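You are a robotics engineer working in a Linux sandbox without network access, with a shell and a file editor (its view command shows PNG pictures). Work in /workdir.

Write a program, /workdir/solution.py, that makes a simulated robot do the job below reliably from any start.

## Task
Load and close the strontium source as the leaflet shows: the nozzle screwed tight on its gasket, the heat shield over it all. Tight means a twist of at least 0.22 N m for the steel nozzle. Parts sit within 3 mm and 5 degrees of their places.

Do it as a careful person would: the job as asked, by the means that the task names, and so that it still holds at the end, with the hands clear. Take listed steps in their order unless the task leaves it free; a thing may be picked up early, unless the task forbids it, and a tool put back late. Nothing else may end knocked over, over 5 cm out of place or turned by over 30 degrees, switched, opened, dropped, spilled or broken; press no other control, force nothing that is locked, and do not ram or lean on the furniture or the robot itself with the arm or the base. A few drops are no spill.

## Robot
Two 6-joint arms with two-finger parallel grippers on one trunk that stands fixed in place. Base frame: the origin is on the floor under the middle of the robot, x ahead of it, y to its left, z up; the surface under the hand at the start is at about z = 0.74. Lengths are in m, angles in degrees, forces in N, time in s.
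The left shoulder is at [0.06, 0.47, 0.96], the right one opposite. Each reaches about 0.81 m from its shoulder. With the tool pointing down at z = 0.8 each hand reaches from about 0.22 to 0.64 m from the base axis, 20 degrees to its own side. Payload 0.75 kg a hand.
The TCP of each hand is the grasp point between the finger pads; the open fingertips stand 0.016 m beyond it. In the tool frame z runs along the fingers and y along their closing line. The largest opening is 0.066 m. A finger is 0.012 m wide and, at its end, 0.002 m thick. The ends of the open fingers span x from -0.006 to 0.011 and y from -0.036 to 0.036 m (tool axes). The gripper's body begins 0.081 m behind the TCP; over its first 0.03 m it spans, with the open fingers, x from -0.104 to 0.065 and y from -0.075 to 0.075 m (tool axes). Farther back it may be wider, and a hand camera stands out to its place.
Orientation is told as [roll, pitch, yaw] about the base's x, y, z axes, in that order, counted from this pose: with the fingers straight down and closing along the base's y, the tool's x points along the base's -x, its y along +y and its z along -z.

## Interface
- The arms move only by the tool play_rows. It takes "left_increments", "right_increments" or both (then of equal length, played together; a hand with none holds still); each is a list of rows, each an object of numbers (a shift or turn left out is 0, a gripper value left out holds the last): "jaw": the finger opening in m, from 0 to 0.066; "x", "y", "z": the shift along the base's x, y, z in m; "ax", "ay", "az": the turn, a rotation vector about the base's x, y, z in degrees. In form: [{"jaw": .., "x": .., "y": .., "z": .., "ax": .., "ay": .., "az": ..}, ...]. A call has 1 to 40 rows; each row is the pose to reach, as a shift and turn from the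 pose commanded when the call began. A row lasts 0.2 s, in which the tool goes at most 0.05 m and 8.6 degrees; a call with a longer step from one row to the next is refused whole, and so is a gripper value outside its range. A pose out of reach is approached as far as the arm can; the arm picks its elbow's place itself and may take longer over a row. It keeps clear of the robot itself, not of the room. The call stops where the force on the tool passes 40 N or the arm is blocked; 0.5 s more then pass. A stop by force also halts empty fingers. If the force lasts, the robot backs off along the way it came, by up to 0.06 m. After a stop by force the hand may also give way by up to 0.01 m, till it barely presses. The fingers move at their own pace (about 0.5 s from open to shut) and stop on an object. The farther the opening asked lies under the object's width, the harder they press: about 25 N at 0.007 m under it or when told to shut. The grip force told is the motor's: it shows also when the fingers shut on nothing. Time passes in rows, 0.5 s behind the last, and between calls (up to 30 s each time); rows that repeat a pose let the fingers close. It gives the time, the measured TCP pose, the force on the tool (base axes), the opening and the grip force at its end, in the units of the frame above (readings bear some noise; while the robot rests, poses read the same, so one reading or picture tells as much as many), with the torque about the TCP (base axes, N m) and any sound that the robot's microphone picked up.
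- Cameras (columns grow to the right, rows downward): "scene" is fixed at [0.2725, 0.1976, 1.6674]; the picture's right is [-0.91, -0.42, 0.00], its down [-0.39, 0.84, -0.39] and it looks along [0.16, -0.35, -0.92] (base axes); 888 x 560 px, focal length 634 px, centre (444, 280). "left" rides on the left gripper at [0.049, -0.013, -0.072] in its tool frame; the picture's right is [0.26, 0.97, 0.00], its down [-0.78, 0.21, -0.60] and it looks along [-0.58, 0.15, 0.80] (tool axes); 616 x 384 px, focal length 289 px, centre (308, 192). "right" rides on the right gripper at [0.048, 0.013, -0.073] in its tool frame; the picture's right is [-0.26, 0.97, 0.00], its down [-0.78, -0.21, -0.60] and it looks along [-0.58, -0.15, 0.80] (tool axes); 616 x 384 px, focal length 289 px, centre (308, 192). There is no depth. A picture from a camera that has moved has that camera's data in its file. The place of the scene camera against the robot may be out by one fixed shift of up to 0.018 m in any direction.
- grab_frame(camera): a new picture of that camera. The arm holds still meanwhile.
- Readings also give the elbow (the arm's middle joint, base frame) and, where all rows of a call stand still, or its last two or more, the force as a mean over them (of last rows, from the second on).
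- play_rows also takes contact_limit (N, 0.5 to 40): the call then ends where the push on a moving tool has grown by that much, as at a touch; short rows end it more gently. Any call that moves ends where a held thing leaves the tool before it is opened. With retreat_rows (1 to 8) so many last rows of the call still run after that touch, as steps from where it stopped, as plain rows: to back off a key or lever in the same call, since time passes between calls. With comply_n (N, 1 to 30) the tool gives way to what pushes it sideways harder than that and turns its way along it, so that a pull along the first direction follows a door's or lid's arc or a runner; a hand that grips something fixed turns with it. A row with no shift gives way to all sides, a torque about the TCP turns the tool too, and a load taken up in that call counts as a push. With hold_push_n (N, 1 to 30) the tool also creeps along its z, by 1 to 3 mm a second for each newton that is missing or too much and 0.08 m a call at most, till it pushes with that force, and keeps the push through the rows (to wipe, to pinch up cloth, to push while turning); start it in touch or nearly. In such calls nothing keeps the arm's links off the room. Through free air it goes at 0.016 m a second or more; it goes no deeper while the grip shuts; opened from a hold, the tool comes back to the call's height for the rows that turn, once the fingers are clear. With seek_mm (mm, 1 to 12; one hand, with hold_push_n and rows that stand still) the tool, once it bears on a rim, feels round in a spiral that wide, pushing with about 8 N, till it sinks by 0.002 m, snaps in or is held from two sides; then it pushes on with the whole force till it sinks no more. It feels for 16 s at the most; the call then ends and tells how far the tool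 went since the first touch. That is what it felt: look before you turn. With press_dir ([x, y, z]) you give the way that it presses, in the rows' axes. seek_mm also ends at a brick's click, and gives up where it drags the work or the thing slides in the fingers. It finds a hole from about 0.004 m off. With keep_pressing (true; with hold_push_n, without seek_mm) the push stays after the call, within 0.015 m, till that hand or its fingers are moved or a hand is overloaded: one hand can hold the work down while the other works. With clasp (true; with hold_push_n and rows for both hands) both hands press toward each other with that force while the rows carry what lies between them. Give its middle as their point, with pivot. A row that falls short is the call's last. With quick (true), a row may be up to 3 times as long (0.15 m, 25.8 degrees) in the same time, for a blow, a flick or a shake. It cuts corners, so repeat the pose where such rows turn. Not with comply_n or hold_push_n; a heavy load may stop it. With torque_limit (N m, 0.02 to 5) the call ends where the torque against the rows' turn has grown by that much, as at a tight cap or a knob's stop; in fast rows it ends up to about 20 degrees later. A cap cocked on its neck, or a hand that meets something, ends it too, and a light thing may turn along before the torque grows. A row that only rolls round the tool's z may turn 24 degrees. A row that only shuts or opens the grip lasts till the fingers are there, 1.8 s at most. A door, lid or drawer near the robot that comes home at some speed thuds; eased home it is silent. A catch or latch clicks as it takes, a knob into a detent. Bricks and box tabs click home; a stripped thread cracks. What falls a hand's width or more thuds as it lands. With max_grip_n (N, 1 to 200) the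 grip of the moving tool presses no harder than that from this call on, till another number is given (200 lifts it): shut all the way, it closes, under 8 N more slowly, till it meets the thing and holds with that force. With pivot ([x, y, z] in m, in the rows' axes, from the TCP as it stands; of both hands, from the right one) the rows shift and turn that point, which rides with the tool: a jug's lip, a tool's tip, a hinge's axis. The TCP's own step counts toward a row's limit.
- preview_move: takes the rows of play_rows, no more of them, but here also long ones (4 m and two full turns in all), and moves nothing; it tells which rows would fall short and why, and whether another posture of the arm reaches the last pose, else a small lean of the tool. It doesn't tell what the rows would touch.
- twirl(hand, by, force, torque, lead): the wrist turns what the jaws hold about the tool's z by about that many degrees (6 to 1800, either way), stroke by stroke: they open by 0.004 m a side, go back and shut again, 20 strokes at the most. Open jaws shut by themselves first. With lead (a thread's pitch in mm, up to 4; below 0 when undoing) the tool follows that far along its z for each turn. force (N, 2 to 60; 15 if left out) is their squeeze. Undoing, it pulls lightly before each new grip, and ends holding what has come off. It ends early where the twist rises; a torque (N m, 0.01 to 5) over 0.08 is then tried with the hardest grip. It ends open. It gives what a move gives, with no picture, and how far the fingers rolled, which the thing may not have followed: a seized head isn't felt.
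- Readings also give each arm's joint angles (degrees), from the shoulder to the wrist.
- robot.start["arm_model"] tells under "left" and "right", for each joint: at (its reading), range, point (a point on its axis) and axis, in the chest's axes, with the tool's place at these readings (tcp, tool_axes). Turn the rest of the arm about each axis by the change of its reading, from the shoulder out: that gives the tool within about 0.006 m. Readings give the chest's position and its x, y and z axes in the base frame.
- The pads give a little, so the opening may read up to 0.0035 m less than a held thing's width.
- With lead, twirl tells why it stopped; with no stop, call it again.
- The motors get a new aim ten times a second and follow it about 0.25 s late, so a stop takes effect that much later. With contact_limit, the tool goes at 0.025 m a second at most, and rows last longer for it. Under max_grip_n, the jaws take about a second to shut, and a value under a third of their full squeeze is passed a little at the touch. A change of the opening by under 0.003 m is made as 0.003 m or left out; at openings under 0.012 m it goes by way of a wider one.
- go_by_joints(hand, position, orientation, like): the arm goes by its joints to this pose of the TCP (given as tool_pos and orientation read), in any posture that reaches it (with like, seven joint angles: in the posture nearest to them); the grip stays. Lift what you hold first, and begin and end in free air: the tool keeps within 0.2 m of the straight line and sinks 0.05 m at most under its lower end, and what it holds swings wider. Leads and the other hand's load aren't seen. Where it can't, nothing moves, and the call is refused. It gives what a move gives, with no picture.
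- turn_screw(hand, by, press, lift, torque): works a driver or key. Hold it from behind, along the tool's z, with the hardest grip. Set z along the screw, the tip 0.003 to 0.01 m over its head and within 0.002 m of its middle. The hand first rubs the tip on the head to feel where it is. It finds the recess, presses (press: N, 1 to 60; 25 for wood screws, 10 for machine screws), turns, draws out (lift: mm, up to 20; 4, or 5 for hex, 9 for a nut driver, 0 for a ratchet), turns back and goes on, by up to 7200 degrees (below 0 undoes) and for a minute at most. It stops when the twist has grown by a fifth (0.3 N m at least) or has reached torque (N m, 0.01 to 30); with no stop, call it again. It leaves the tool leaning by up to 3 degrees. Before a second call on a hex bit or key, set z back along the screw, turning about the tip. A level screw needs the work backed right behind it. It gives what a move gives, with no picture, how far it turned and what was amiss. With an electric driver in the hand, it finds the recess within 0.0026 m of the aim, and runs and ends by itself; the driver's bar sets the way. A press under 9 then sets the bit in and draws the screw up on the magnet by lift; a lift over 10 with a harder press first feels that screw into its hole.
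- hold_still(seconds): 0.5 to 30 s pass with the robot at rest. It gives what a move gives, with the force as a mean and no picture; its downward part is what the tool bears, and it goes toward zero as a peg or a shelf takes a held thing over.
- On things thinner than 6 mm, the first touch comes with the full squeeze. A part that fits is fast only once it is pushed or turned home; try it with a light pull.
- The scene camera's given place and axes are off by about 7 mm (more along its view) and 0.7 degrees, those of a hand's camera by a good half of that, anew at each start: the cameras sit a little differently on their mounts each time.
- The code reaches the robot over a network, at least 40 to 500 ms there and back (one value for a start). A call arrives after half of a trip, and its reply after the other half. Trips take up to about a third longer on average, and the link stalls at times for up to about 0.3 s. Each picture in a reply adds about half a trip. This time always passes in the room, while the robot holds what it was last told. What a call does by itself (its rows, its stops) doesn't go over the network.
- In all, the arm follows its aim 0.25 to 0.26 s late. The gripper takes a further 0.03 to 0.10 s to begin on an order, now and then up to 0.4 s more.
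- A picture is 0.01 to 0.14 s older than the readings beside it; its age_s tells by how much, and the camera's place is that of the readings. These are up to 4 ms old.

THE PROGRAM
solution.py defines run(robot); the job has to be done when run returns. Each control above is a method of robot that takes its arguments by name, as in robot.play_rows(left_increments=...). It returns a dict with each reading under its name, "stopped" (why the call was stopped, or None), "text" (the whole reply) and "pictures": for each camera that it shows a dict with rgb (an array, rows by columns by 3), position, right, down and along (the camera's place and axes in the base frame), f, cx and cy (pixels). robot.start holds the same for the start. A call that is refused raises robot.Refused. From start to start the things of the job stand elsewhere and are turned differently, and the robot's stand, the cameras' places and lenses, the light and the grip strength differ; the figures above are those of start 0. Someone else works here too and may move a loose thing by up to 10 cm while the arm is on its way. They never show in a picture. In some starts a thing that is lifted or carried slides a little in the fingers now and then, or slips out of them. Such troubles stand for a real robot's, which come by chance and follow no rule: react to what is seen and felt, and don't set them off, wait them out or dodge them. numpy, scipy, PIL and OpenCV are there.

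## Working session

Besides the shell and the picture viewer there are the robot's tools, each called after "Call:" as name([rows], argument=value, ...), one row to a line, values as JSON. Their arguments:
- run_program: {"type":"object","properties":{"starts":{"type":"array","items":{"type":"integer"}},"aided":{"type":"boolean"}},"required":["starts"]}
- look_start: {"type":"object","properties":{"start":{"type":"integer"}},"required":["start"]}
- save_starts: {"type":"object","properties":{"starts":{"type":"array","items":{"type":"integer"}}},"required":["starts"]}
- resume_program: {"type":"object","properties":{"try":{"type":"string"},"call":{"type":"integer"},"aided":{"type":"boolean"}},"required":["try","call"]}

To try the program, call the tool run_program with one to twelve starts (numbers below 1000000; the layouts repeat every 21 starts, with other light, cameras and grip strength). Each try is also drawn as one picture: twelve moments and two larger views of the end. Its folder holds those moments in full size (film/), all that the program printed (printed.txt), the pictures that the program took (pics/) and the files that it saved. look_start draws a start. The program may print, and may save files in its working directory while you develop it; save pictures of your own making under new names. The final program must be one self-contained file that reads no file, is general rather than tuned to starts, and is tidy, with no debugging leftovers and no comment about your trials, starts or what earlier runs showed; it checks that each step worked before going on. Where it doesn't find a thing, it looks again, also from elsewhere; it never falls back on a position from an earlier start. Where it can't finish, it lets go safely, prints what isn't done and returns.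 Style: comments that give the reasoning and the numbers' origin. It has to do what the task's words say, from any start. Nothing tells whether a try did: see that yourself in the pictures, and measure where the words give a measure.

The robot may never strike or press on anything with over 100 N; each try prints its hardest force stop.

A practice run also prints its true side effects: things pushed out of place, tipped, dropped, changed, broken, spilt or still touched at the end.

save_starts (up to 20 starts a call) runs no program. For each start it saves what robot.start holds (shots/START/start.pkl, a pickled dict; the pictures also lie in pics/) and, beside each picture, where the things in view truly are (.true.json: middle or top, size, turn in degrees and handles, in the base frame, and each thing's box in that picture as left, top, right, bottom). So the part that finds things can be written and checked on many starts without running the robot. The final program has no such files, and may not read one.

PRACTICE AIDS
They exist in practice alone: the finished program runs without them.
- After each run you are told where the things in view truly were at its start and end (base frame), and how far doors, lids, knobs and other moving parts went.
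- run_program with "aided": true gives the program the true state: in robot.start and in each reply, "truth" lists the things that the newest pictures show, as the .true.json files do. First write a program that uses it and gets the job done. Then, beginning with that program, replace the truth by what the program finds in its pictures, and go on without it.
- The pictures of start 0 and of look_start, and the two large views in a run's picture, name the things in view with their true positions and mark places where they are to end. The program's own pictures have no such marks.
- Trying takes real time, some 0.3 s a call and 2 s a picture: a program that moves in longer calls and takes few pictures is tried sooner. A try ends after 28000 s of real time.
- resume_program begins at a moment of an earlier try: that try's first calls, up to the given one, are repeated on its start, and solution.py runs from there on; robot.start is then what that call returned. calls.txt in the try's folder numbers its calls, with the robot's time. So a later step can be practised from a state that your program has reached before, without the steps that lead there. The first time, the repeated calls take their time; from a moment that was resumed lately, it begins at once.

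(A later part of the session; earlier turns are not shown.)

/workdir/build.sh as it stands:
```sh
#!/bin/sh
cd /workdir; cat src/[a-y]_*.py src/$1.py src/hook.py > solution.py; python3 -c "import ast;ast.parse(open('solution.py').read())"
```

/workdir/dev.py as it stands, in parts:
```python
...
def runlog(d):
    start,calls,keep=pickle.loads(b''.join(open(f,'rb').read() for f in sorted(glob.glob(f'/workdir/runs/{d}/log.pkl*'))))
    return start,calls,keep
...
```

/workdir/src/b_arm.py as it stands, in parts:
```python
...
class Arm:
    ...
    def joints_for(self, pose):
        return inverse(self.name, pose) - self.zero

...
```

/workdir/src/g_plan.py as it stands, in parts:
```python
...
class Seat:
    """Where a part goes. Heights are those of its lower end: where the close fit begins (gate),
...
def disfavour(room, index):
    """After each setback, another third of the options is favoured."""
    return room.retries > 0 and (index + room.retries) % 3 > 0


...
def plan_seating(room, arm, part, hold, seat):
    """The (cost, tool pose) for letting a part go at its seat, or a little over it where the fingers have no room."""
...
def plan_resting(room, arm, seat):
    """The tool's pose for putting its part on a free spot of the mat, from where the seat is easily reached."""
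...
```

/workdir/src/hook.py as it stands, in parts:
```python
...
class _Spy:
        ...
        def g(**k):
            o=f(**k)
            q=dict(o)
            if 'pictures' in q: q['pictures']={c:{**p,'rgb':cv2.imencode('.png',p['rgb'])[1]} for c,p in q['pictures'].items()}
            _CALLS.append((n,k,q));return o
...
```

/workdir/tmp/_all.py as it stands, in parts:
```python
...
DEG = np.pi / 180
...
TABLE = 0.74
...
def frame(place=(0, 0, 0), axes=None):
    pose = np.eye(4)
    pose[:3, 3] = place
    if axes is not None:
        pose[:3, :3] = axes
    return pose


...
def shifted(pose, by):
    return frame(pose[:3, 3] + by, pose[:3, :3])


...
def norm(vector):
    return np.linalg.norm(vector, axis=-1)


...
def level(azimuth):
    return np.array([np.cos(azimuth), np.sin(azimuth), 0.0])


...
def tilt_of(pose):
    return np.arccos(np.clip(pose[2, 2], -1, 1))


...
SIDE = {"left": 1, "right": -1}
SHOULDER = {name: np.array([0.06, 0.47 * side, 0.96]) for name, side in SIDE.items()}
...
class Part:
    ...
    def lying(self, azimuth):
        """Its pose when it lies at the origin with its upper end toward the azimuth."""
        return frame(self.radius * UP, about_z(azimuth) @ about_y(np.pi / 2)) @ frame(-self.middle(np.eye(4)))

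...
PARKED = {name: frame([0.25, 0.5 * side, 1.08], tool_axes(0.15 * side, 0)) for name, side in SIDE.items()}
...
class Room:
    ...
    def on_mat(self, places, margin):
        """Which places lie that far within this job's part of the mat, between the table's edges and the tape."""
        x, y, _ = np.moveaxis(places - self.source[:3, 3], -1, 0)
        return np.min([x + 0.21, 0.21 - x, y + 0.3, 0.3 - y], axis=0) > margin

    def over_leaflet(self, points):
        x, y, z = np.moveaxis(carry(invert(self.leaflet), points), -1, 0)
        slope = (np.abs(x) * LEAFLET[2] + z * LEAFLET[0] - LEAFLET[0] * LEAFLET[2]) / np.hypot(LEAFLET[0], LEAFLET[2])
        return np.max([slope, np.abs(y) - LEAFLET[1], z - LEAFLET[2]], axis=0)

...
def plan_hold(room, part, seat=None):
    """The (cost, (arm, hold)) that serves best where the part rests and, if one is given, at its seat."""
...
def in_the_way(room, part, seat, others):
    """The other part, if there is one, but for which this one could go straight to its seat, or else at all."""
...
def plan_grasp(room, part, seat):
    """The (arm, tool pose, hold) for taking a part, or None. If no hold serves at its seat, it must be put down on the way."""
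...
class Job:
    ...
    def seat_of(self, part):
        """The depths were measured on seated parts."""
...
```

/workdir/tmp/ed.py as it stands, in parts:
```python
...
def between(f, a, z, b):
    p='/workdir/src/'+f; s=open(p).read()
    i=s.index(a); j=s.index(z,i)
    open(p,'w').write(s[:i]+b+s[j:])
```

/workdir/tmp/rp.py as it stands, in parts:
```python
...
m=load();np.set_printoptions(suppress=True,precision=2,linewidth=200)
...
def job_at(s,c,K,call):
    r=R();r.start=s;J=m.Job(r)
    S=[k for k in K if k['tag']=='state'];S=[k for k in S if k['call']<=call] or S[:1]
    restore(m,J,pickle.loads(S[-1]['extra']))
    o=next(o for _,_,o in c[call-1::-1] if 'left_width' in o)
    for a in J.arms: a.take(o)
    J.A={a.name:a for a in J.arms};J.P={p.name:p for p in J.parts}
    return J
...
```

```bash
cd /workdir && cat src/e_parts.py; cat src/hook.py src/z_main.py; cat tmp/rp.py tmp/ed.py; cat tmp/mc2.py tmp/lay.py
```

```text
# ------------------------------------------------------------------- parts

# The point between the finger pads that is laid on a part's axis: their middle, 4 mm behind the tips.
PINCH = np.array([4.4, 0, 11]) * MM
# The value of max_grip_n that lifts the limit. Nozzle, shield and gasket get it; the slim parts need only 15 N.
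FULL_GRIP = 200


class Part:
    """A turned part. Its frame lies in the middle of the end that goes down, with z along its axis.

    sections: (from, to, radius, colour) in mm, measured in calibrated close-ups.
    rings: further circles on its ends, as (height, radius).
    hold: (height, width) of the place where the fingers take it.
    rest: how it is laid out for the job, as (height over the mat, whether it lies).
    """

    least_score = 0.4                            # of a close fit: a part gets 0.47 or more, other things less

    def __init__(self, name, sections, rings, hold, rest=(0, False)):
        self.name = name
        self.sections = [(low * MM, high * MM, radius * MM, colour) for low, high, radius, colour in sections]
        self.rings = np.array(rings).reshape(-1, 2) * MM
        self.grip_height, self.grip_width = np.array(hold) * MM
        self.length = self.sections[-1][1]
        self.radius = max(section[2] for section in self.sections)
        self.key = max(self.sections, key=lambda section: section[2])     # the stoutest section
        # The colour that must not be round it: most parts have the mat there, gasket and slug their black stands.
        self.apart = self.key[3] if self.key[3] in ("copper", "olive") else "bare"
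        self.grip_force = FULL_GRIP if self.radius > 12 * MM else 15
        self.rests = {rest}                      # all the ways in which it may be resting
        self.pose = None                         # where it was last seen at rest
        self.score = 0                           # how well the scene camera made it out there
        self.not_at = []                         # places where a close look did not find it
        self.handled = False

    def handle(self):
        """Once the fingers have been at it, it may also stand or lie on the mat."""
        self.handled, self.not_at = True, []
        self.rests |= {(0, False), (0, self.length > self.radius)}

    def dismiss(self):
        """Something else was taken for it, or it has been moved: it is to be looked for elsewhere."""
        self.not_at.append(self.middle(self.pose))
        self.pose = None

    def middle(self, pose):
        """The middle of the stoutest section."""
        return carry(pose, (self.key[0] + self.key[1]) / 2 * UP)

    def attitudes(self, lying):
        """The poses in which it stands or lies at the origin."""
        return [self.lying(azimuth) for azimuth in np.arange(0, 360, 15) * DEG] if lying else [np.eye(4)]

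    def lying(self, azimuth):
        """Its pose when it lies at the origin with its upper end toward the azimuth."""
        return frame(self.radius * UP, about_z(azimuth) @ about_y(np.pi / 2)) @ frame(-self.middle(np.eye(4)))

    def hold(self, lean):
        """Its pose in the tool frame when the fingers take it at this lean from its axis."""
        return invert(frame(self.grip_height * UP, tool_axes(0, lean)) @ frame(-PINCH))

    def spare_holds(self):
        """Further holds, which only serve to get it out of a tight place."""
        return []

    def width(self, hold):
        """The fingers' opening at this hold."""
        return self.grip_width

    def hides(self, points, eye):
        return np.any([behind(points, eye, radius - 0.1 * MM, low + 0.05 * MM, high - 0.05 * MM)
                       for low, high, radius, _ in self.sections], axis=0)

    def shape(self, eye):
        rows = [circle(height * UP, radius, 20) for height, radius in self.rings]
        for low, high, radius, colour in self.sections:
            change = WARM if colour in ("red", "copper") else ANY
            count = int(np.clip(radius / (0.35 * MM), 10, 50))
            rows += [circle(low * UP, radius, count), circle(high * UP, radius, count, change),
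                     flanks(eye, radius, low, high, int(np.clip((high - low) / (2 * MM), 1, 20)), change)]
        rows = np.vstack(rows)
        return rows[~self.hides(rows[:, :3], eye)]

    def paint(self, eye, pixel):
        """Groups of points (points, colour, weight) that should show a colour, or with a weight below 0 should not."""
        groups, (_, _, _, main) = [], self.key
        for low, high, radius, colour in self.sections:
            side = np.vstack([circle((low + (high - low) * share) * UP, radius, 12) for share in (0.2, 0.5, 0.8)])
            points = [side[(unit(eye - side[:, :3]) * side[:, 6:9]).sum(1) > 0.3, :3]]
            for height in (low, high):
                inner = max([ring for at, ring in self.rings if at == height], default=0.4 * radius)
                points.append(circle(height * UP, (inner + radius) / 2, 12)[:, :3])
            points = np.vstack(points)
            points = points[~self.hides(points, eye)]
            if len(points) > 3:
                groups.append((points, colour, 1.0 if colour == main else 0.3))
        rows = self.shape(eye)[::2]
        sight = unit(rows[:, :3] - eye)
        points = rows[:, :3] + unit(np.cross(sight, np.cross(rows[:, 6:9], sight))) * max(3 * pixel, 0.25 * self.radius)
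        points = points[~self.hides(2 * points - eye, eye)]
        total = sum(weight for _, _, weight in groups)
        groups = [(points, colour, weight / total) for points, colour, weight in groups] + [(points, self.apart, -1.5)]
        # Only the brass tip tells the nozzle's two ends apart: it must show at one, and not at the other.
        for low, high, radius, colour in self.sections:
            if colour == "brass":
                for weight, heights in ((1, np.linspace(low, high, 3)), (-1, self.key[1] - np.linspace(low, high, 3) + 1 * MM)):
                    points = np.vstack([circle(height * UP, 0.6 * radius, 6)[:, :3] for height in heights])
                    shown = ~behind(points, eye, self.key[2], *self.key[:2])
                    groups.append((points[shown], colour, 0.7 * weight * shown.mean()))
        return groups

    def credit(self, views, pose):
        """How far a fit of its outline at this pose is to be believed."""
        return 1

    def snagged(self):
        """Its attitudes when it sticks on the way into its seat."""
        return [np.eye(4)]

    def balls(self):
        """Balls (place, radius) that fill the part."""
        return np.array([[0, 0, height, radius] for low, high, radius, _ in self.sections
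                         for height in np.linspace(min(low + radius, (low + high) / 2), max(high - radius, (low + high) / 2), 3)])

    def posts(self):
        """Upright cylinders (x, y, radius, top) that cover the part where it stands or lies."""
        if self.pose[2, 2] > 0.9:
            return [[*self.pose[:2, 3], radius, self.pose[2, 3] + high] for _, high, radius, _ in self.sections]
        return [[*carry(self.pose, ball[:3])[:2], ball[3], carry(self.pose, ball[:3])[2] + ball[3]] for ball in self.balls()]


class Nozzle(Part):
    """It lies on its side, so a neighbour may leave no room for a finger beside its middle."""

    BARREL = 39.2 * MM                           # its length without the brass tip

    def spare_holds(self):
        """Nearer to either end, or by the two end faces, with the fingertips 5 mm short of the brass tip."""
        along = [self.hold(lean) @ frame(shift * MM * UP) for lean in np.arange(-135, 136, 15) * DEG for shift in (-6, 8, 16)]
        ends = [frame([13.5 * MM, 0, self.BARREL / 2], about_y(-np.pi / 2) @ about_z(roll)) for roll in (-np.pi / 2, np.pi / 2)]
        return along + [invert(pinch @ frame(-PINCH)) for pinch in ends]

    def width(self, hold):
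        return self.BARREL if abs(hold[1, 2]) > 0.7 else self.grip_width


class Ring(Part):
    """A flat ring. Its edges are rounded, so only its outer and inner silhouettes are sharp."""

    least_score = 0.55                           # it gets over 0.65, but other round things up to 0.5

    def shape(self, eye):
        rows = []
        for radius, side in ((self.radius, 1), (self.rings[0, 1], -1)):
            wall = circle((0, 0, 0), radius, 40)
            wall[:, 6:9] *= side
            facing = ((eye - wall[:, :3]) * wall[:, 6:9]).sum(1) > 0
            wall[:, 2] = np.where(facing == (eye[2] > 0), 0, self.length)
            rows.append(wall)
        return np.vstack(rows)

    def credit(self, views, pose):
        """The steel neck has the same outline, so a pose counts only as far as copper shows there.
        Glare tells nothing either way."""
        points = carry(pose, circle(self.length / 2 * UP, (self.radius + self.rings[0, 1]) / 2, 48)[:, :3])
        over = points + 3 * MM * UP              # a false fit sinks into the neck, which would hide the points themselves
        orange, dull = (sum(view.pick(view.project(points[view.shows(over)]), view.colours[colour]).sum() for view in views)
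                        for colour in ("orange", "dull"))
        return min((orange + 5) / (orange + dull + 5) / 0.75, 1)

    def snagged(self):
        """Its attitudes when it may hang on the crucible's rim, which it does at up to 30 degrees."""
        return [np.eye(4)] + [frame(axes=turn(tilt * level(azimuth)))
                              for tilt in (14 * DEG, 28 * DEG) for azimuth in np.arange(0, 360, 20) * DEG]


class Plate:
    """A flat rectangle of one colour, given by its middle and half of each side."""

    def __init__(self, middle, half_width, half_length, colour, margin):
        self.middle, self.halves = np.array(middle), np.array([half_width, half_length])
        self.colour, self.margin = colour, margin

    def shape(self, eye):
        along = np.linspace(-0.9, 0.9, 14)[:, None]
        return np.vstack([edge(self.middle + side * out + along * run, unit(run), unit(side * out), ANY)
                          for out, run in (self.halves, self.halves[::-1]) for side in (-1, 1)])

    def paint(self, eye, pixel):
        rows = self.shape(eye)
        return [(rows[:, :3] + side * self.margin * rows[:, 6:9], self.colour, weight)
                for side, weight in ((-0.6, 1.0), (1.0, -1.0))]


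# The leaflet is a card tent: half its depth, half its length and its height. Its frame lies on the table
# under the ridge, with x pointing away from the robot; the lower half of its front is looked for.
LEAFLET = np.array([0.0965, 0.21, 0.265])
LEAFLET_FRONT = Plate(LEAFLET * [-0.75, 0, 0.25], LEAFLET * [0.25, 0, 0.25], LEAFLET * [0, 1, 0], "bare", 0.012)
# The loading block's top. The slug stands 4 mm over the table in a hole 57 mm from the block's middle.
BLOCK_TOP = Plate(22 * MM * UP, (0, 21 * MM, 0), (76 * MM, 0, 0), "black", 0.012)
SLUG_HOLE = np.array([57, 0, 4]) * MM
# The gasket lies 18 mm over the table on the shoulder of its peg.
PEG, PEG_SHOULDER = Part("peg", [(0, 4.5, 24, "black"), (4.5, 18, 11.3, "black")], [], (0, 0)), 18 * MM


def likeness(view, thing, pose, shifts, grain=None):
    """For each shift of the pose, how well the picture's colours, and its edges if given, fit the thing (to 1)."""
    scores = np.zeros(len(shifts))
    for points, colour, weight in thing.paint(carry(invert(pose), view.eye), norm(pose[:3, 3] - view.eye) / view.focal):
        if len(points):
            scores += weight * view.pick(view.project(carry(pose, points) + shifts[:, None]), view.colours[colour]).mean(1)
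    return scores if grain is None else (scores + edge_scores(view, thing.shape, pose, shifts, grain)) / 2


def spots(view, colours, size, centre, reach, allowed):
    """The places, on the level of the centre, where a patch of this radius and the first colour stands out
    most from the second colour."""
    line = np.arange(-reach, reach, size / 3)
    places = np.stack(np.meshgrid(line, line, [0.0]), -1)[:, :, 0] + centre
    inner, outer = (view.pick(view.project(places), view.colours[colour]).astype(np.float32) for colour in colours)
    contrast = (cv2.GaussianBlur((inner + outer) / 2, (0, 0), 1.8) - cv2.GaussianBlur(outer, (0, 0), 5)).ravel()
    places = places.reshape(-1, 3)
    kept = np.flatnonzero((contrast > 0.03) & (norm(places - centre) < reach))
    kept = [index for batch in np.array_split(kept, len(kept) // 5000 + 1) for index in batch[allowed(places[batch])]]
    return places[kept][peaks(places[kept], contrast[kept], 1.5 * size, 16)] if kept else []


def best_match(view, thing, poses, reach, grain):
    """The best (score, pose) of a thing within a level shift of one of these poses."""
    found = []
    for pose in poses:
        shifts = grid(reach, reach / 4)
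        scores = likeness(view, thing, pose, shifts)
        found.append((scores.max(), shifted(pose, shifts[scores.argmax()])))
    finer = []
    for _, pose in sorted(found, key=lambda match: -match[0])[:4]:
        shifts = grid(reach / 2, reach / 12)
        scores = likeness(view, thing, pose, shifts, grain)
        finer.append((scores.max(), shifted(pose, shifts[scores.argmax()])))
    return max(finer, key=lambda match: match[0])


def find_part(view, part, centre, reach, lying, allowed):
    """Matches (score, pose) of a part that stands or lies on the level of the centre."""
    low, high, radius, colour = part.key
    attitudes = part.attitudes(lying)
    height = radius if lying else max(high - radius, (low + high) / 2)
    grain = view.grain(np.clip(0.08 * radius / norm(centre - view.eye) * view.focal, 1, 2.5))
    return [best_match(view, part, [shifted(pose, place - height * UP) for pose in attitudes], 0.5 * radius + 3 * MM, grain)
            for place in spots(view, (colour, part.apart), radius, centre + height * UP, reach, allowed)]


def best_fit(views, part, poses, shifts, spread, colours=True):
    """The best (score, fit) of a part in close views, starting from these poses and shifts.

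    spread: a function that gives the covariance of a pose. colours: whether the part has the mat behind it.
    The score is the mean of the likeness and the fit's share.
    """
    grains = [view.grain(2.0) for view in views]

    def likings(pose, shifts):
        """The scores by the edges alone, and by edges and colours."""
        edges = np.mean([edge_scores(view, part.shape, pose, shifts, grain) for view, grain in zip(views, grains)], axis=0)
        if not colours:
            return [edges]
        # Some lights make a stand look like its part, so the colours can only speak for a pose, not against it.
        return [edges, (edges + np.mean([np.maximum(likeness(view, part, pose, shifts), 0) for view in views], axis=0)) / 2]

    starts = []
    for scores in np.swapaxes([likings(pose, shifts) for pose in poses], 0, 1):
        found = [(row[index], shifted(pose, shifts[index])) for pose, row in zip(poses, scores) for index in peaks(shifts, row, 4 * MM, 4)]
        found = sorted(found, key=lambda match: -match[0])[:60]
        starts += [pose for _, pose in sorted(found, key=lambda match: -match[0] * part.credit(views, match[1]))[:8]]
    fits = [fit_shape(views, part.shape, pose, spread(pose)) for pose in starts]
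    # A pose that is mostly hidden must not win with the few edges that it has left.
    enough = 1 + 0.8 * np.median([sum(len(outline(view, part.shape, pose)[0]) for view in views) for pose in poses])
    scores = [(fit.share + likings(fit.pose, np.zeros((1, 3)))[-1][0]) / 2 * min(fit.count / enough, 1) * part.credit(views, fit.pose)
              for fit in fits]
    return max(scores), fits[np.argmax(scores)]


def fit_resting(views, part, place, reach):
    """The (score, fit) of a part whose middle lies within a level shift of a place, in any way that it may rest."""
    poses = [shifted(pose, [*(place - part.middle(pose))[:2], TABLE + height])
             for height, lying in part.rests for pose in part.attitudes(lying)]

    def spread(pose):
        swing = 8 * DEG if tilt_of(pose) > 45 * DEG else 0.1 * DEG
        return spread_about(pose, frame(part.middle(pose)), [5 * MM, 5 * MM, 1.2 * MM, 0.3 * DEG, 0.3 * DEG, swing])

    pixel = norm(place - views[-1].eye) / views[-1].focal
    return best_fit(views, part, poses, grid(reach, (3 if len(poses) < 5 else 5) * pixel), spread)


def fit_held(views, part, hold, slide, swing):
    """The (score, fit) of a part in the hand whose camera took the last view.

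    Midway between the fingers, it may slide along their faces and swing about their closing line.
    """
    tool = views[-1].tool
    pinch, hold = tool @ frame(PINCH), shifted(hold, carry(hold, part.grip_height * UP) * [0, -1, 0])
    poses = [pinch @ frame(axes=about_y(angle)) @ frame(-PINCH) @ hold for angle in np.arange(-swing, swing + DEG, 3 * DEG)]
    shifts = grid(slide, 1.2 * MM)[:, [0, 2, 1]] @ tool[:3, :3].T
    sigmas = [4 * MM, 0.8 * MM, 4 * MM, 2 * DEG, 6 * DEG, 2 * DEG]
    return best_fit(views, part, poses, shifts, lambda pose: spread_about(pose, pinch, sigmas), colours=False)


def fit_seated(views, part, seat, low, high):
    """The (score, fit) of a part that sticks in its seat, between these heights over its proper place."""
    middle = (low + high) / 2
    poses = [shifted(seat.pose, middle * UP) @ attitude for attitude in (part.snagged() if low > 0 else [np.eye(4)])]
    gate, sigmas = frame(seat.at(seat.gate)), [0.5 * MM, 0.5 * MM, 2 * MM, 2 * DEG, 2 * DEG, 0.1 * DEG]
    return best_fit(views, part, poses, np.outer(np.arange(low, high + MM / 2, MM) - middle, UP),
                    lambda pose: spread_about(pose, gate, sigmas), colours=False)


def find_leaflet(view, source):
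    """It stands behind the source and faces the robot, give or take 30 degrees."""
    shifts, found = grid(0.24, 0.008), []
    for angle in np.arange(-30, 31, 3) * DEG:
        pose = frame([source[0, 3] + 0.28, source[1, 3], TABLE], about_z(angle))
        scores = likeness(view, LEAFLET_FRONT, pose, shifts)
        found.append((scores.max(), shifted(pose, shifts[scores.argmax()])))
    pose = max(found, key=lambda match: match[0])[1]
    return best_match(view, LEAFLET_FRONT, [pose @ frame(axes=about_z(k * DEG)) for k in (-2, -1, 0, 1, 2)], 0.012, view.grain(1.5))


def find_block(view, slug, centre, reach, allowed):
    """The loading block's (score, pose), turned so that the slug is at the end that its x axis points to."""
    grain, turns = view.grain(1.2), [about_z(angle) for angle in np.arange(0, 180, 6) * DEG]
    matches = [best_match(view, BLOCK_TOP, [frame(place - BLOCK_TOP.middle, axes) for axes in turns], 0.035, grain)
               for place in spots(view, ("black", "bare"), 0.035, centre + BLOCK_TOP.middle, reach, allowed)]
    if not matches:
        return 0, None
    score, pose = max(matches, key=lambda match: match[0])
    score, pose = best_match(view, BLOCK_TOP, [pose @ frame(axes=about_z(k * DEG)) for k in (-3, -1, 1, 3)], 0.012, grain)
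    ends = [pose, pose @ frame(axes=about_z(np.pi))]
    return score, max(ends, key=lambda end: best_match(view, slug, [end @ frame(SLUG_HOLE)], 0.008, grain)[0])


def make_parts():
    heater = [(0, 32, 3.75, "steel"), (32, 47, 6, "red")]
    return [Part("first heater", heater, [], (40, 12)),
            Part("second heater", heater, [], (40, 12)),
            Part("crucible", [(0, 47.3, 9, "white")], [(47.3, 6.1)], (41, 18)),
            Part("slug", [(0, 53.2, 5.9, "olive")], [(54.2, 4.9)], (48, 12), (SLUG_HOLE[2], False)),
            Ring("gasket", [(0, 1.7, 13.25, "copper")], [(1.7, 9.55), (0, 9.55)], (1.5, 26.5), (PEG_SHOULDER, False)),
            Nozzle("nozzle", [(0, 37, 17.5, "steel"), (39.2, 44, 4.4, "brass")], [(0, 13.6), (10.3, 17.5), (39.2, 15.6)],
                   (26, 35), (0, True)),
            Part("shield", [(0, 92.5, 38.2, "steel"), (92.5, 115, 14, "steel")], [(115, 8.8)], (103, 28))]

import pickle as _pk,traceback as _tb
_L=[];_K=[];_CALLS=[]
np.set_printoptions(suppress=True,precision=4,linewidth=200)
def LOG(*a): _L.append('[%d] '%len(_CALLS)+' '.join(str(x) for x in a))
def KEEP(tag,v,extra=None):
    _K.append(dict(tag=tag,extra=extra,call=len(_CALLS),**({} if v is None else dict(pose=v.pose,arm=v.arm.name if v.arm else None,joints=getattr(v,'joints',None),width=getattr(v,'width',None),tool=getattr(v,'tool',None)))))
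def SNAP(J):
    return _pk.dumps(dict(arms=[dict({k:v for k,v in vars(a).items() if k in('zero','aim','adrift','jaw','mount','given_mount','hold')},fr=vars(a.friction),part=a.part and a.part.name) for a in J.arms],
      parts=[{k:v for k,v in vars(p).items() if k in('pose','score','not_at','handled','rests')} for p in J.parts],source=J.room.source,leaflet=J.room.leaflet,stands={p.name:v for p,v in J.room.stands.items()},err=J.scene_error,seated=[p.name for p in J.seated]))
def TRUE(part,pose,source):
    T=[t for c in _CALLS[-2:] for t in c[2].get('truth',[]) if t['name'].endswith(part.name.split()[-1]) and 'centre' in t]
    if not T: return None
    c=carry(pose,part.length/2*UP);t=min(T[::-1],key=lambda t:round(norm(np.array(t['centre'])-c),2))
    return 'c %s z %s tilt %s yaw %s minus fit %s'%(t['centre'],t.get('foot_top_z'),t.get('tilt'),t.get('yaw'),((np.array(t['centre'])-c)/MM).round(1))
class _Spy:
    def __init__(s,r): s._r=r;s.start=r.start;s.Refused=r.Refused
    def __getattr__(s,n):
        f=getattr(s._r,n)
        def g(**k):
            o=f(**k)
            q=dict(o)
            if 'pictures' in q: q['pictures']={c:{**p,'rgb':cv2.imencode('.png',p['rgb'])[1]} for c,p in q['pictures'].items()}
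            _CALLS.append((n,k,q));return o
        return g
_run=run
def run(robot):
    try: _run(_Spy(robot))
    except Exception: print(_tb.format_exc()[-200:]);LOG(_tb.format_exc())
    finally:
        open('log.txt','w').write('\n'.join(_L)+'\n');b=_pk.dumps((robot.start,_CALLS,_K))
        for i in range(0,len(b),15000000): open('log.pkl'+('.%d'%(i//15000000) if i else ''),'wb').write(memoryview(b)[i:i+15000000])


def run(robot):
    job = Job(robot)
    try:
        job.begin()
        for part in job.parts:
            job.install(part)
            if part is job.nozzle:
                job.tighten()
    except Trouble as trouble:
        print("Giving up: %s." % trouble)
    job.leave()
"""Rebuild a Job at a call of a logged run (state from the last snapshot)."""
import sys,time; sys.path.insert(0,'/workdir')
from dev import *
m=load();np.set_printoptions(suppress=True,precision=2,linewidth=200)
MM,DEG,UP=m.MM,m.DEG,m.UP
class R: pass
def restore(m,J,st):
    P={p.name:p for p in J.parts}
    for a,x in zip(J.arms,st['arms']):
        for k in('zero','aim','jaw','mount','given_mount','hold'): setattr(a,k,x[k])
        a.adrift=x.get('adrift',True);'adrift' in x and vars(a.friction).update(x['fr']);a.part=P.get(x['part'])
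    for p,x in zip(J.parts,st['parts']): vars(p).update(x)
    J.room.source,J.room.leaflet,J.scene_error=st['source'],st['leaflet'],st['err']
    J.room.stands={P[k]:v for k,v in st['stands'].items()};J.seated=[P[k] for k in st['seated']]
def job_at(s,c,K,call):
    r=R();r.start=s;J=m.Job(r)
    S=[k for k in K if k['tag']=='state'];S=[k for k in S if k['call']<=call] or S[:1]
    restore(m,J,pickle.loads(S[-1]['extra']))
    o=next(o for _,_,o in c[call-1::-1] if 'left_width' in o)
    for a in J.arms: a.take(o)
    J.A={a.name:a for a in J.arms};J.P={p.name:p for p in J.parts}
    return J
def kept_view(J,c,k):
    n=max(i+1 for i in range(k['call']) if c[i][0]=='grab_frame' and c[i][1]['camera']==k['arm'])
    v=viewof(m,J.A,c,n);J.A[k['arm']].joints=v.joints.copy();return v.moved(k['pose']@m.invert(v.pose))
def truths(c,call,part):
    return [t for x in c[max(call-2,0):call] for t in x[2].get('truth',[]) if t['name'].endswith(part.name.split()[-1]) and 'centre' in t][::-1]
def world_off(J):
    y=J.room.source[1,3];return np.array([.475,min([.165,.065,.015,-.085,-.035,.115,-.135,-.185,.215],key=lambda v:abs(v-y)),.8145])-J.room.source[:3,3]
RUNS=sorted(f.split("/")[-2] for f in glob.glob("/workdir/runs/0[1-9]*/log.pkl") if "016_" not in f and "011_" not in f and "013_" not in f)
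def sub(f, a, b, n=1):
    p='/workdir/src/'+f; s=open(p).read()
    assert s.count(a)>=1, ('missing', a[:60])
    assert n!=1 or s.count(a)==1, ('many', a[:60])
    open(p,'w').write(s.replace(a,b))
def between(f, a, z, b):
    p='/workdir/src/'+f; s=open(p).read()
    i=s.index(a); j=s.index(z,i)
    open(p,'w').write(s[:i]+b+s[j:])
from lay import *
O=pickle.load(open('mc%s.pkl'%sys.argv[1],'rb'))
for i,tag,Np,Sp,a,b,e in O:
    J=room_of(i);N=J.nozzle;N.pose=Np;J.shield.pose=Sp;seat=J.seat_of(N);t=time.time()
    c=m.plan_hold(J.room,N,seat)[0]
    if np.isfinite(c): continue
    w=m.in_the_way(J.room,N,seat,[J.shield]);p=w or N;g=m.plan_grasp(J.room,p,None);r=None
    if g:
        arm,tool,hold=g;arm.part,arm.hold,P=p,hold,p.pose;p.pose=None
        try: T=m.plan_resting(J.room,arm,J.seat_of(p));p.pose=T@hold;r=((p.pose[:3,3]-J.room.source[:3,3]).round(2),round(m.tilt_of(p.pose)/DEG),round(m.plan_hold(J.room,N,seat)[0],1))
        except m.Trouble as x: r=str(x)
    print(i,tag,np.round([a,b,e],1),'way',w and w.name,g and (g[0].name,'end' if abs(g[2][1,2])>.7 else 'side',round(180-m.tilt_of(g[1])/DEG)),r,'%.0fs'%(time.time()-t),flush=True)
"""Rooms of the 21 layouts from the truth."""
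from rp import *
import json,os
def build_layouts():
    L={}
    for i in range(21):
        T={}
        for j in (i,i+21):
            for f in glob.glob(f'/workdir/shots/{j}/pics/*.true.json'):
                for t in json.load(open(f))['things']:
                    if 'centre' in t: T[t['name'],tuple(t['centre'])]=t
        for r in glob.glob('/workdir/runs/01[27]_*/log.pkl'):
            if int(r.split('start')[1].split('/')[0])%21==i:
                s,c,K=runlog(r.split('/')[-2])
                for o in c[:6]:
                    for t in o[2].get('truth',[]):
                        if 'centre' in t: T[t['name'],tuple(t['centre'])]=t
        s=pickle.load(open(f'/workdir/shots/{i}/start.pkl','rb'));v=m.View(s['pictures']['scene'])
        S=m.source_from_above(v)[0];y=min([.165,.065,.015,-.085,-.035,.115,-.135,-.185,.215],key=lambda v:abs(v-S[1,3]))
        off=np.array([.475,y,.8145])-S[:3,3];leaf=m.shifted(m.find_leaflet(v,S)[1],off*[1,1,0])
        L[i]=dict(T=list(T.values()),source=m.frame([.475,y,.8145]),leaflet=leaf)
        print(i,y,leaf[:2,3],round(m.bearing(leaf[:3,0])/DEG),[(t['centre'][:2],t['yaw']+90) for t in T.values() if 'leaflet' in t['name']],sorted({t['name'].split()[-1] for t in T.values()}))
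    pickle.dump(L,open('lay.pkl','wb'))
def lying_at(p,C,yaw): return m.frame([C[0],C[1],m.TABLE+p.radius],m.about_z(yaw*DEG+np.pi)@m.about_y(np.pi/2))@m.frame(-UP*p.length/2)
def room_of(i,upto='nozzle'):
    L=pickle.load(open('lay.pkl','rb'))[i];r=R();r.start=pickle.load(open(f'/workdir/shots/{i}/start.pkl','rb'));J=m.Job(r)
    J.room.source,J.room.leaflet=L['source'],L['leaflet'];J.P={p.name:p for p in J.parts};hs=0
    for a in J.arms: a.joints=a.joints_for(m.PARKED[a.name])
    for t in L['T']:
        n=t['name'].split()[-1];C=np.array(t['centre'])
        if n=='block': J.room.stands[J.slug]=[[*(C+m.level(t['yaw']*DEG)*x)[:2],24*MM,m.TABLE+22*MM] for x in np.linspace(-60,60,6)*MM]
        if n=='heater' and hs<2: p=J.parts[hs];hs+=1
        elif n in J.P: p=J.P[n]
        else: continue
        J.note(p,lying_at(p,C,t['yaw']) if n=='nozzle' else m.frame([*C[:2],m.TABLE+next(iter(p.rests))[0]]))
    for p in J.parts:
        if p.name==upto: break
        p.pose=J.seat_of(p).pose;J.seated.append(p)
    return J
if __name__=='__main__': build_layouts()
```

```bash
cd /workdir/tmp && cat > e1.py <<'EOF'
from ed import *
between('g_plan.py','def plan_resting','    def onward','''def plan_resting(room, arm, seat):
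    """The tool's pose for putting its part on a free spot of the mat, from where the seat is easily reached."""
    part, options = arm.part, []
    posts = np.vstack([room.posts(), [*room.source[:2, 3], 0.075, 0]])
    for index, (reach, azimuth) in enumerate(itertools.product(np.arange(0.3, 0.55, 0.05), np.arange(0, 81, 8) * DEG)):
        azimuth *= -SIDE[arm.name]
        place = np.r_[(SHOULDER[arm.name] + reach * level(azimuth))[:2], TABLE]
        space = min(room.over_leaflet(place), *(norm(posts[:, :2] - place[:2]) - posts[:, 2]))
        # If it cannot be stood up, it lies with its lower end away from the arm: leaning outward, the hand can right it.
        for pose, extent in ((frame(place), part.radius), (shifted(part.lying(azimuth + np.pi), place), part.length / 2)):
            if room.on_mat(place, extent + 0.03) and space > extent + 0.035:
                cost, tool = plan_seating(room, arm, part, arm.hold, Seat(pose, pose[2, 3], pose[2, 3] + 0.02))
                # Within 0.1 m of another thing, a tall part would be in the hand's way.
                crowding = max(extent + 0.1 - space, 0) / 0.02 * part.length / 0.1
                options.append((cost + crowding ** 2 + disfavour(room, index), tool))

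''')
EOF
python3 e1.py && cd .. && ./build.sh z_main && cd tmp && (timeout 550 python3 mc2.py 0 > mc2_0.txt 2>&1 & timeout 550 python3 mc2.py 1 > mc2_1.txt 2>&1; wait); cat mc2_0.txt mc2_1.txt | cut -c1-200
```

```text
3 nozzle [inf 4.9 0. ] way None ('right', 'side', 31) (array([-0.09, -0.17, -0.06]), 90, np.float64(10.1)) 5s
7 base [inf inf inf] way None ('left', 'end', 15) (array([ 0.08,  0.16, -0.06]), 90, np.float64(11.1)) 6s
7 shield [inf inf inf] way None ('left', 'end', 15) (array([ 0.08,  0.16, -0.06]), 90, np.float64(11.1)) 6s
7 shield [inf inf inf] way None ('left', 'end', 15) (array([-0.1 , -0.17, -0.06]), 90, np.float64(10.6)) 5s
7 shield [inf inf inf] way None ('left', 'end', 15) (array([-0.13, -0.01, -0.06]), 90, np.float64(10.3)) 5s
11 nozzle [inf inf inf] way None None None 2s
11 nozzle [ inf  inf 13.5] way shield ('right', 'side', 15) (array([ 0.01, -0.22, -0.07]), 0, np.float64(12.9)) 1s
11 nozzle [inf inf inf] way None None None 4s
15 shield [inf inf 2.2] way shield ('right', 'side', 0) (array([-0.11, -0.2 , -0.07]), 0, np.float64(12.8)) 2s
```

```bash
cd /workdir/tmp && cat > t1.py <<'EOF'
from rp import *
for run in ('017_start1','017_start9','017_start49'):
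    s,c,K=runlog(run)
    ks=[k for k in K if k['tag']=='sight' and k['extra'][0]=='nozzle']
    k=ks[0]
    J=job_at(s,c,K,k['call'])
    # the true shield pose from later snapshot
    S=[q for q in K if q['tag']=='state' and q['call']>k['call']]
    if S: 
        st=pickle.loads(S[0]['extra']);print(run,'shield',J.shield.pose[:3,3] if J.shield.pose is not None else None,st['parts'][-1]['pose'][:3,3])
        J.shield.pose=st['parts'][-1]['pose']
    for a in J.arms: a.joints=a.joints_for(m.PARKED[a.name])
    N=J.nozzle;N.pose=k['extra'][1];seat=J.seat_of(N);t=time.time()
    cst=m.plan_hold(J.room,N,seat)[0]
    w=m.in_the_way(J.room,N,seat,[J.shield]);p=w or N;g=m.plan_grasp(J.room,p,None if w else seat);r=None
    if g and not np.isfinite(cst):
        arm,tool,hold=g;arm.part,arm.hold,P=p,hold,p.pose;p.pose=None
        try: T=m.plan_resting(J.room,arm,J.seat_of(p));p.pose=T@hold;r=((p.pose[:3,3]-J.room.source[:3,3]).round(2),round(m.tilt_of(p.pose)/DEG),round(m.plan_hold(J.room,N,seat)[0],1))
        except m.Trouble as x: r=str(x)
    print(run,k['extra'][1][:3,3],cst,'way',w and w.name,g and (g[0].name,'end' if abs(g[2][1,2])>.7 else 'side',round(180-m.tilt_of(g[1])/DEG)),r,'%.0fs'%(time.time()-t),flush=True)
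EOF
python3 t1.py; cat b_absent.py; grep -n "inspect" ../runs/017_start17/log.txt
```

```text
017_start1 shield [ 0.44 -0.22  0.74] [ 0.44 -0.22  0.74]
017_start1 [ 0.52 -0.23  0.76] inf way shield ('right', 'side', 0) (array([-0.07, -0.23, -0.07]), 0, np.float64(10.1)) 2s
017_start9 shield [ 0.51 -0.09  0.74] [ 0.51 -0.09  0.74]
017_start9 [ 0.41 -0.19  0.76] 12.718927566980925 way None ('right', 'side', 17) None 1s
017_start49 shield [0.35 0.14 0.74] [0.35 0.14 0.74]
017_start49 [0.53 0.08 0.76] inf way None ('left', 'end', 15) (array([-0.1 , -0.16, -0.06]), 90, np.float64(11.7)) 6s
"""inspect scores of each part on the views taken before it was in (absent) and after (present)."""
from rp import *
ims=[]
for run in sys.argv[1:] or RUNS:
    s,c,K=runlog(run)
    S=[k for k in K if k['tag']=='seated']
    pairs=[(S[i],S[i+1]) for i in range(0,len(S)-1,2)]
    for a,b in pairs:
        J=job_at(s,c,K,b['call'])
        vs=[kept_view(J,c,k) for k in (a,b)]
        here=J.P[a['extra'][0]];i=J.parts.index(here)
        out=[]
        for part in J.parts[i:i+2]:
            if part is not here:
                here.pose=J.seat_of(here).pose
                if here not in J.seated: J.seated.append(here)
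            part.pose=None
            seat=J.seat_of(part)
            V=[J.room.screened(v,part) for v in vs]
            r=[m.fit_seated(V,part,seat,lo,hi) for lo,hi in ((-.5*MM,1.5*MM),(3*MM,seat.gate-seat.place[2]+3*MM))]
            out.append('%s %s %s'%(part.name,'present' if part is here else 'absent',[(round(float(x[0]),2),round(x[1].share,2),round((x[1].place[2]-seat.place[2])/MM,1)) for x in r]))
            if part.name=='gasket':
                for v in V: ims.append(overlay(m,v,[(part.shape,r[0][1].pose)],(*v.project(seat.place),90,70),4))
        print(run,' | '.join(out).replace('np.float64',''),flush=True)
sheet(ims[:16],4)
138:[83]    inspect score 0.58 share 0.75 [ 0.1 -0.   0.5] tilt 0.2
193:[125]    inspect score 0.56 share 0.66 [0.4 0.3 0.6] tilt 0.7
255:[175]    inspect score 0.70 share 0.84 [ 0.4  0.  -0.2] tilt 0.5
317:[224]    inspect score 0.61 share 0.84 [0.4 0.  0.9] tilt 0.3
396:[290]    inspect score 0.26 share 0.64 [ 0.7 -0.  -1.5] tilt 1.2
398:[290]    inspect score 0.33 share 0.54 [ 0.7 -0.   0.7] tilt 15.3
430:[323]    inspect score 0.59 share 0.73 [ 0.  -0.2  0.1] tilt 0.5
486:[365]    inspect score 0.57 share 0.80 [0.1 0.4 0.1] tilt 0.1
680:[622]    inspect score 0.65 share 0.85 [ 0.2 -0.1 -0.3] tilt 0.5
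738:[664]    inspect score 0.68 share 0.86 [-0.1 -0.5  0.8] tilt 0.0
```

```bash
cd /workdir && cat src/c_vision.py | sed -n 1,260p
```

```text
# ------------------------------------------------------------------ vision

# A finger in the tool frame, with y counted from its inner face; fitted to hand-camera pictures at several
# openings. Its outline there is made of three straight edges (start, direction, length, way out): the ridge
# on the camera's side, the tip and the far edge of the inner face. Two convex pieces cover all of it.
FINGER_EDGES = [((9.6, 2.3, 13.5), (0.2, 0.43, -1), 20, (0.3, 1, 0.3)), ((1, 0, 15.1), (1, 0, 0), 7, (0, 0, 1)),
                ((-1, 0.1, 13.5), (-0.35, 0.1, -1), 34, (-1, 0, 0))]
FINGER_PIECES = [np.array(piece) * MM for piece in (
    [(0, 0, 15.1), (9.3, 0, 15.1), (9.3, 1.9, 15.1), (0, 1.9, 15.1),
     (22, 6, -50), (22, 30, -50), (-23, 6, -50), (-23, 30, -50)],
    [(x, y, z) for x, z in ((18, -30), (26, -42), (29, -52), (25, -62), (-25, -62)) for y in (6, 33)])]
FINGER_PLANES = [ConvexHull(piece).equations for piece in FINGER_PIECES]


class View:
    """A picture with its camera's pose; that of a hand camera follows the arm's calibration."""

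    def __init__(self, picture, arm=None):
        self.rgb = cv2.GaussianBlur(np.asarray(picture["rgb"], np.float32), (0, 0), 0.6)
        self.focal = picture["f"]
        # The given centre counts from the picture's corner, an index from the first pixel's middle.
        self.centre = np.array([picture["cx"], picture["cy"]]) - 0.5
        self.size = np.array(self.rgb.shape[1::-1])
        self.pose = frame(picture["position"], Rotation.from_matrix(
            np.array([picture["right"], picture["down"], picture["along"]]).T).as_matrix())
        self.arm = arm
        self.screens = []                        # functions that tell which points other things hide from an eye
        self.fingers = np.zeros(self.rgb.shape[:2], np.uint8)
        self.maps = {}                           # the colours, worked out once for all copies of the view
        if arm:
            self.joints, self.width = inverse(arm.name, self.pose @ invert(arm.given_mount)), arm.width
            self.refresh()

    def refresh(self):
        """Take over the arm's present calibration, and mask its fingers."""
        self.tool = self.arm.pose_at(self.joints)
        self.pose = self.tool @ self.arm.mount
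        self.fingers[:] = 0
        for bit, side in ((1, -1), (2, 1)):
            mask = np.zeros_like(self.fingers)
            for piece in FINGER_PIECES:
                corners = self.project(carry(self.tool, (piece + [0, self.width / 2, 0]) * [1, side, 1]))
                cv2.fillConvexPoly(mask, cv2.convexHull(np.round(corners).astype(np.int32)), bit)
            self.fingers |= cv2.dilate(mask, np.ones((5, 5), np.uint8))

    def moved(self, motion):
        """The same picture with its camera's pose corrected."""
        view = copy.copy(self)
        view.pose = motion @ self.pose
        if self.arm:
            view.tool = motion @ self.tool
        return view

    @property
    def eye(self):
        return self.pose[:3, 3]

    def project(self, points):
        seen = (np.asarray(points) - self.eye) @ self.pose[:3, :3]
        return seen[..., :2] / np.maximum(seen[..., 2:], 1e-3) * self.focal + self.centre

    def ray(self, pixels):
        flat = (np.asarray(pixels, float) - self.centre) / self.focal
        return np.concatenate([flat, np.ones_like(flat[..., :1])], -1) @ self.pose[:3, :3].T

    def on_level(self, pixels, height):
        ray = self.ray(pixels)
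        return self.eye + ray * ((height - self.eye[2]) / np.minimum(ray[..., 2:], -1e-3))

    def shows(self, points):
        """Which points lie in the picture and not behind a finger or a screen."""
        pixels = self.project(points)
        clear = ((pixels > 3) & (pixels < self.size - 4)).all(-1)
        if self.arm:
            covered = self.pick(pixels, self.fingers)
            across = carry(invert(self.tool), points)[..., 1]
            for bit, side in ((1, -1), (2, 1)):
                outside = np.maximum(side * across, side * self.arm.mount[1, 3]) > self.width / 2
                clear &= ~(outside & (covered & bit > 0))
        for hides in self.screens:
            clear &= ~hides(points, self.eye)
        return clear

    def sample(self, pixels, image=None):
        image = self.rgb if image is None else image
        where = [pixels[..., 1], pixels[..., 0]]
        if image.ndim == 2:
            return map_coordinates(image, where, order=1, mode="nearest")
        return np.stack([self.sample(pixels, image[..., k]) for k in range(image.shape[2])], -1)

    def pick(self, pixels, image):
        """The nearest pixels' values, zero outside the picture."""
        index = np.clip(pixels + 0.5, 0, self.size - 1).astype(np.int32)
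        return image[index[..., 1], index[..., 0]] * (np.abs(pixels - index).max(-1) < 1)

    def grain(self, blur):
        """Edge direction as a complex number of twice the normal's angle, of length 1 on any clear edge."""
        across, down = (cv2.Sobel(self.rgb, -1, *order) / 8 for order in ((1, 0), (0, 1)))
        field = ((across + 1j * down) ** 2).sum(-1)
        field = field / (np.abs(field) + 60) * (self.fingers == 0)
        return cv2.GaussianBlur(field.real, (0, 0), blur) + 1j * cv2.GaussianBlur(field.imag, (0, 0), blur)

    @property
    def colours(self):
        """How well each pixel fits each colour (0 to 1). The green mat tells the light's cast and strength."""
        if self.maps:
            return self.maps
        red, green, blue = np.moveaxis(np.log(self.rgb + 4), -1, 0)
        warmth, blueness = red - green, blue - green
        mat = (warmth < min(np.percentile(warmth, 4) + 0.12, -0.03)) & (blueness < -0.05) & (green > 3.7)
        if mat.sum() < 500:
            mat = warmth <= np.percentile(warmth, 4)
        # In white light the mat has 0.3 less red and 0.25 less blue than green, on this log scale.
        warmth, blueness = warmth - np.median(warmth[mat]) - 0.3, blueness - np.median(blueness[mat]) - 0.25
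        light = green - np.median(green[mat])

        def ramp(value, zero, one):
            return np.clip((value - zero) / (one - zero), 0, 1)

        bare = ramp(warmth, -0.2, -0.1)
        grey = bare * ramp(warmth, 0.3, 0.15) * ramp(blueness, -0.6, -0.4)
        glare = ramp(self.rgb[..., 0], 225, 245)     # polished copper that mirrors a lamp shows white
        orange = ramp(warmth, 0.1, 0.25) * ramp(blueness + 0.3 * warmth, -0.05, -0.2)
        maps = {"bare": bare, "red": ramp(warmth, 0.3, 0.7) * ramp(blueness + 0.3 * warmth, -0.3, -0.1),
                "orange": orange, "dull": (1 - orange) * ramp(self.rgb[..., 0], 220, 190), "copper": np.maximum(orange, glare),
                "brass": ramp(warmth, -0.15, 0) * ramp(blueness, -0.4, -0.65), "white": grey * ramp(light, -0.1, 0.3),
                "steel": grey * ramp(light, -0.6, -0.25), "olive": grey * ramp(light, -0.55, -0.15),
                "black": grey * ramp(light, -0.1, -0.4)}
        # Patches much larger than the nozzle's tip or the gasket are the yellow tape, paper or the source.
        for colour, size in (("brass", 14 * MM), ("copper", 40 * MM)):
            _, patch, boxes, _ = cv2.connectedComponentsWithStats((maps[colour] > 0.1).astype(np.uint8))
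            maps[colour] = maps[colour] * (boxes[:, 2:4].max(1) < 12 + size * self.focal / (self.eye[2] - TABLE))[patch]
        self.maps.update({colour: fit * (self.fingers == 0) for colour, fit in maps.items()})
        return self.maps


# How the colour changes across an edge, going outward. ANY takes whichever change is strongest.
ANY = (0.0, 0.0, 0.0)
DARK = (0.58, 0.58, 0.58)
BRIGHT = (-0.58, -0.58, -0.58)
WARM = (-1.0, 0.5, 0.5)


def edge(points, along, outward, change):
    """Samples of an edge, a row each: place, direction of the edge, way out of the thing, colour change."""
    return np.hstack([np.broadcast_to(part, np.shape(points)) for part in (points, along, outward, change)])


def circle(centre, radius, count, change=ANY):
    angle = (np.arange(count) + 0.5) * 2 * np.pi / count
    out = np.c_[np.cos(angle), np.sin(angle), np.zeros(count)]
    return edge(np.asarray(centre) + radius * out, np.cross(UP, out), out, change)


def flanks(eye, radius, low, high, count, change=ANY):
    """The two lines where the sight grazes an upright cylinder."""
    if norm(eye[:2]) < radius * 1.05:
        return np.zeros((0, 12))
    heights = (low + (high - low) * (np.arange(count) + 0.5) / count)[:, None] * UP
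    outs = [level(bearing(eye) + side * np.arccos(radius / norm(eye[:2]))) for side in (-1, 1)]
    return np.vstack([edge(heights + radius * out, UP, out, change) for out in outs])


def behind(points, eye, radius, low, high, centre=(0, 0)):
    """Which points an upright cylinder hides from the eye."""
    sight = eye - points
    start = points[..., :2] - centre
    rise = np.where(np.abs(sight[..., 2]) < 1e-9, 1e-9, sight[..., 2])
    ends = np.clip([(low - points[..., 2]) / rise, (high - points[..., 2]) / rise], 0, 1)
    first, last = ends.min(0), ends.max(0)
    nearest = np.clip(-(start * sight[..., :2]).sum(-1) / ((sight[..., :2] ** 2).sum(-1) + 1e-12), first, last)
    return (last > first + 1e-4) & (norm(start + nearest[..., None] * sight[..., :2]) < radius)


def outline(view, shape, pose):
    """A shape's visible edge samples in a view: points in the base frame, pixels, outward normals, changes."""
    rows = shape(carry(invert(pose), view.eye))
    points = carry(pose, rows[:, :3])
    pixels = view.project(points)
    along = unit(view.project(points + rows[:, 3:6] @ pose[:3, :3].T * 1e-4) - pixels)
    normals = np.c_[along[:, 1], -along[:, 0]]
    out = view.project(points + rows[:, 6:9] @ pose[:3, :3].T * 1e-4) - pixels
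    normals *= np.where((out * normals).sum(1) < 0, -1, 1)[:, None]
    keep = view.shows(points)
    return points[keep], pixels[keep], normals[keep], rows[keep, 9:]


def find_edges(view, pixels, normals, changes, reach):
    """How far along its normal each sample's edge lies (pixels), and whether there is one."""
    steps = np.arange(-reach - 1, reach + 1.01, 0.5)
    colours = view.sample(pixels[:, None] + steps[:, None] * normals[:, None])
    slope, steps = colours[:, 2:] - colours[:, :-2], steps[1:-1]
    score = np.where(changes.any(1)[:, None], (slope * changes[:, None]).sum(-1), norm(slope))
    peak = np.zeros_like(score)
    peak[:, 1:-1] = score[:, 1:-1] * (score[:, 1:-1] >= np.maximum(score[:, 2:], score[:, :-2]))
    best = np.clip((peak * np.exp(-0.5 * (steps / reach) ** 2)).argmax(1), 1, len(steps) - 2)
    index = np.arange(len(pixels))
    before, top, after = (score[index, best + k] for k in (-1, 0, 1))
    offset = steps[best] + 0.25 * (before - after) / np.minimum(before - 2 * top + after, -1e-6)
    return offset, peak[index, best] > 5      # grain alone changes by less than 5 grey levels a pixel


def edge_scores(view, shape, pose, shifts, grain):
    """For each shift of the pose, how well the picture's edges run along the shape's (about 0 to 1)."""
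    points, _, normals, _ = outline(view, shape, pose)
    if not len(points):
        return np.zeros(len(shifts))
    facing = (normals[:, 0] - 1j * normals[:, 1]) ** 2
    return np.concatenate([(view.pick(view.project(points + part[:, None]), grain) * facing).real.mean(1)
                           for part in np.array_split(shifts, len(shifts) // 2000 + 1)])


def peaks(places, scores, apart, count):
    """The indices of the best scores whose places lie well apart."""
    scores, best = np.array(scores), []
    while len(best) < count and np.isfinite(scores.max()):
        best.append(scores.argmax())
        scores[norm(places - places[best[-1]]) < apart] = -np.inf
    return best


def grid(radius, step):
    """Level shifts that fill a disc."""
    line = np.arange(-np.ceil(radius / step), np.ceil(radius / step) + 1) * step
    shifts = np.stack(np.meshgrid(line, line, [0.0]), -1).reshape(-1, 3)
    return shifts[norm(shifts) <= radius + 1e-9]


class Fit:
    """A fitted pose, its information matrix, and the share of the shape's edges found where they belong."""

    def __init__(self, pose, information, share, count):
        self.pose, self.information, self.share, self.count = pose, information, share, count

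    @property
    def place(self):
        return self.pose[:3, 3]


def fit_shape(views, shape, pose, spread, reaches=(6, 4, 3, 2, 2), expected=None):
    """Move a shape until its edges lie on those of the pictures.

    spread: how far each of the six parts of the pose may be from the expected pose (one sigma).
    """
    expected = pose if expected is None else expected
    prior = np.diag(1 / np.square(spread)) if np.ndim(spread) == 1 else np.linalg.inv(spread)
    for reach in reaches:
        slopes, offsets, total = [np.zeros((0, 6))], [np.zeros(0)], 0
        for view in views:
            points, pixels, normals, changes = outline(view, shape, pose)
            if len(points):
                offset, found = find_edges(view, pixels, normals, changes, reach)
                pull = np.stack([((view.project(points + step) - pixels) * normals).sum(1)
                                 for step in np.eye(3) * 1e-5], 1) / 1e-5
                slopes.append(np.hstack([pull, np.cross(points - pose[:3, 3], pull)])[found])
                offsets.append(offset[found])
                total += len(points)
        slope, offset = np.vstack(slopes), np.concatenate(offsets)
```

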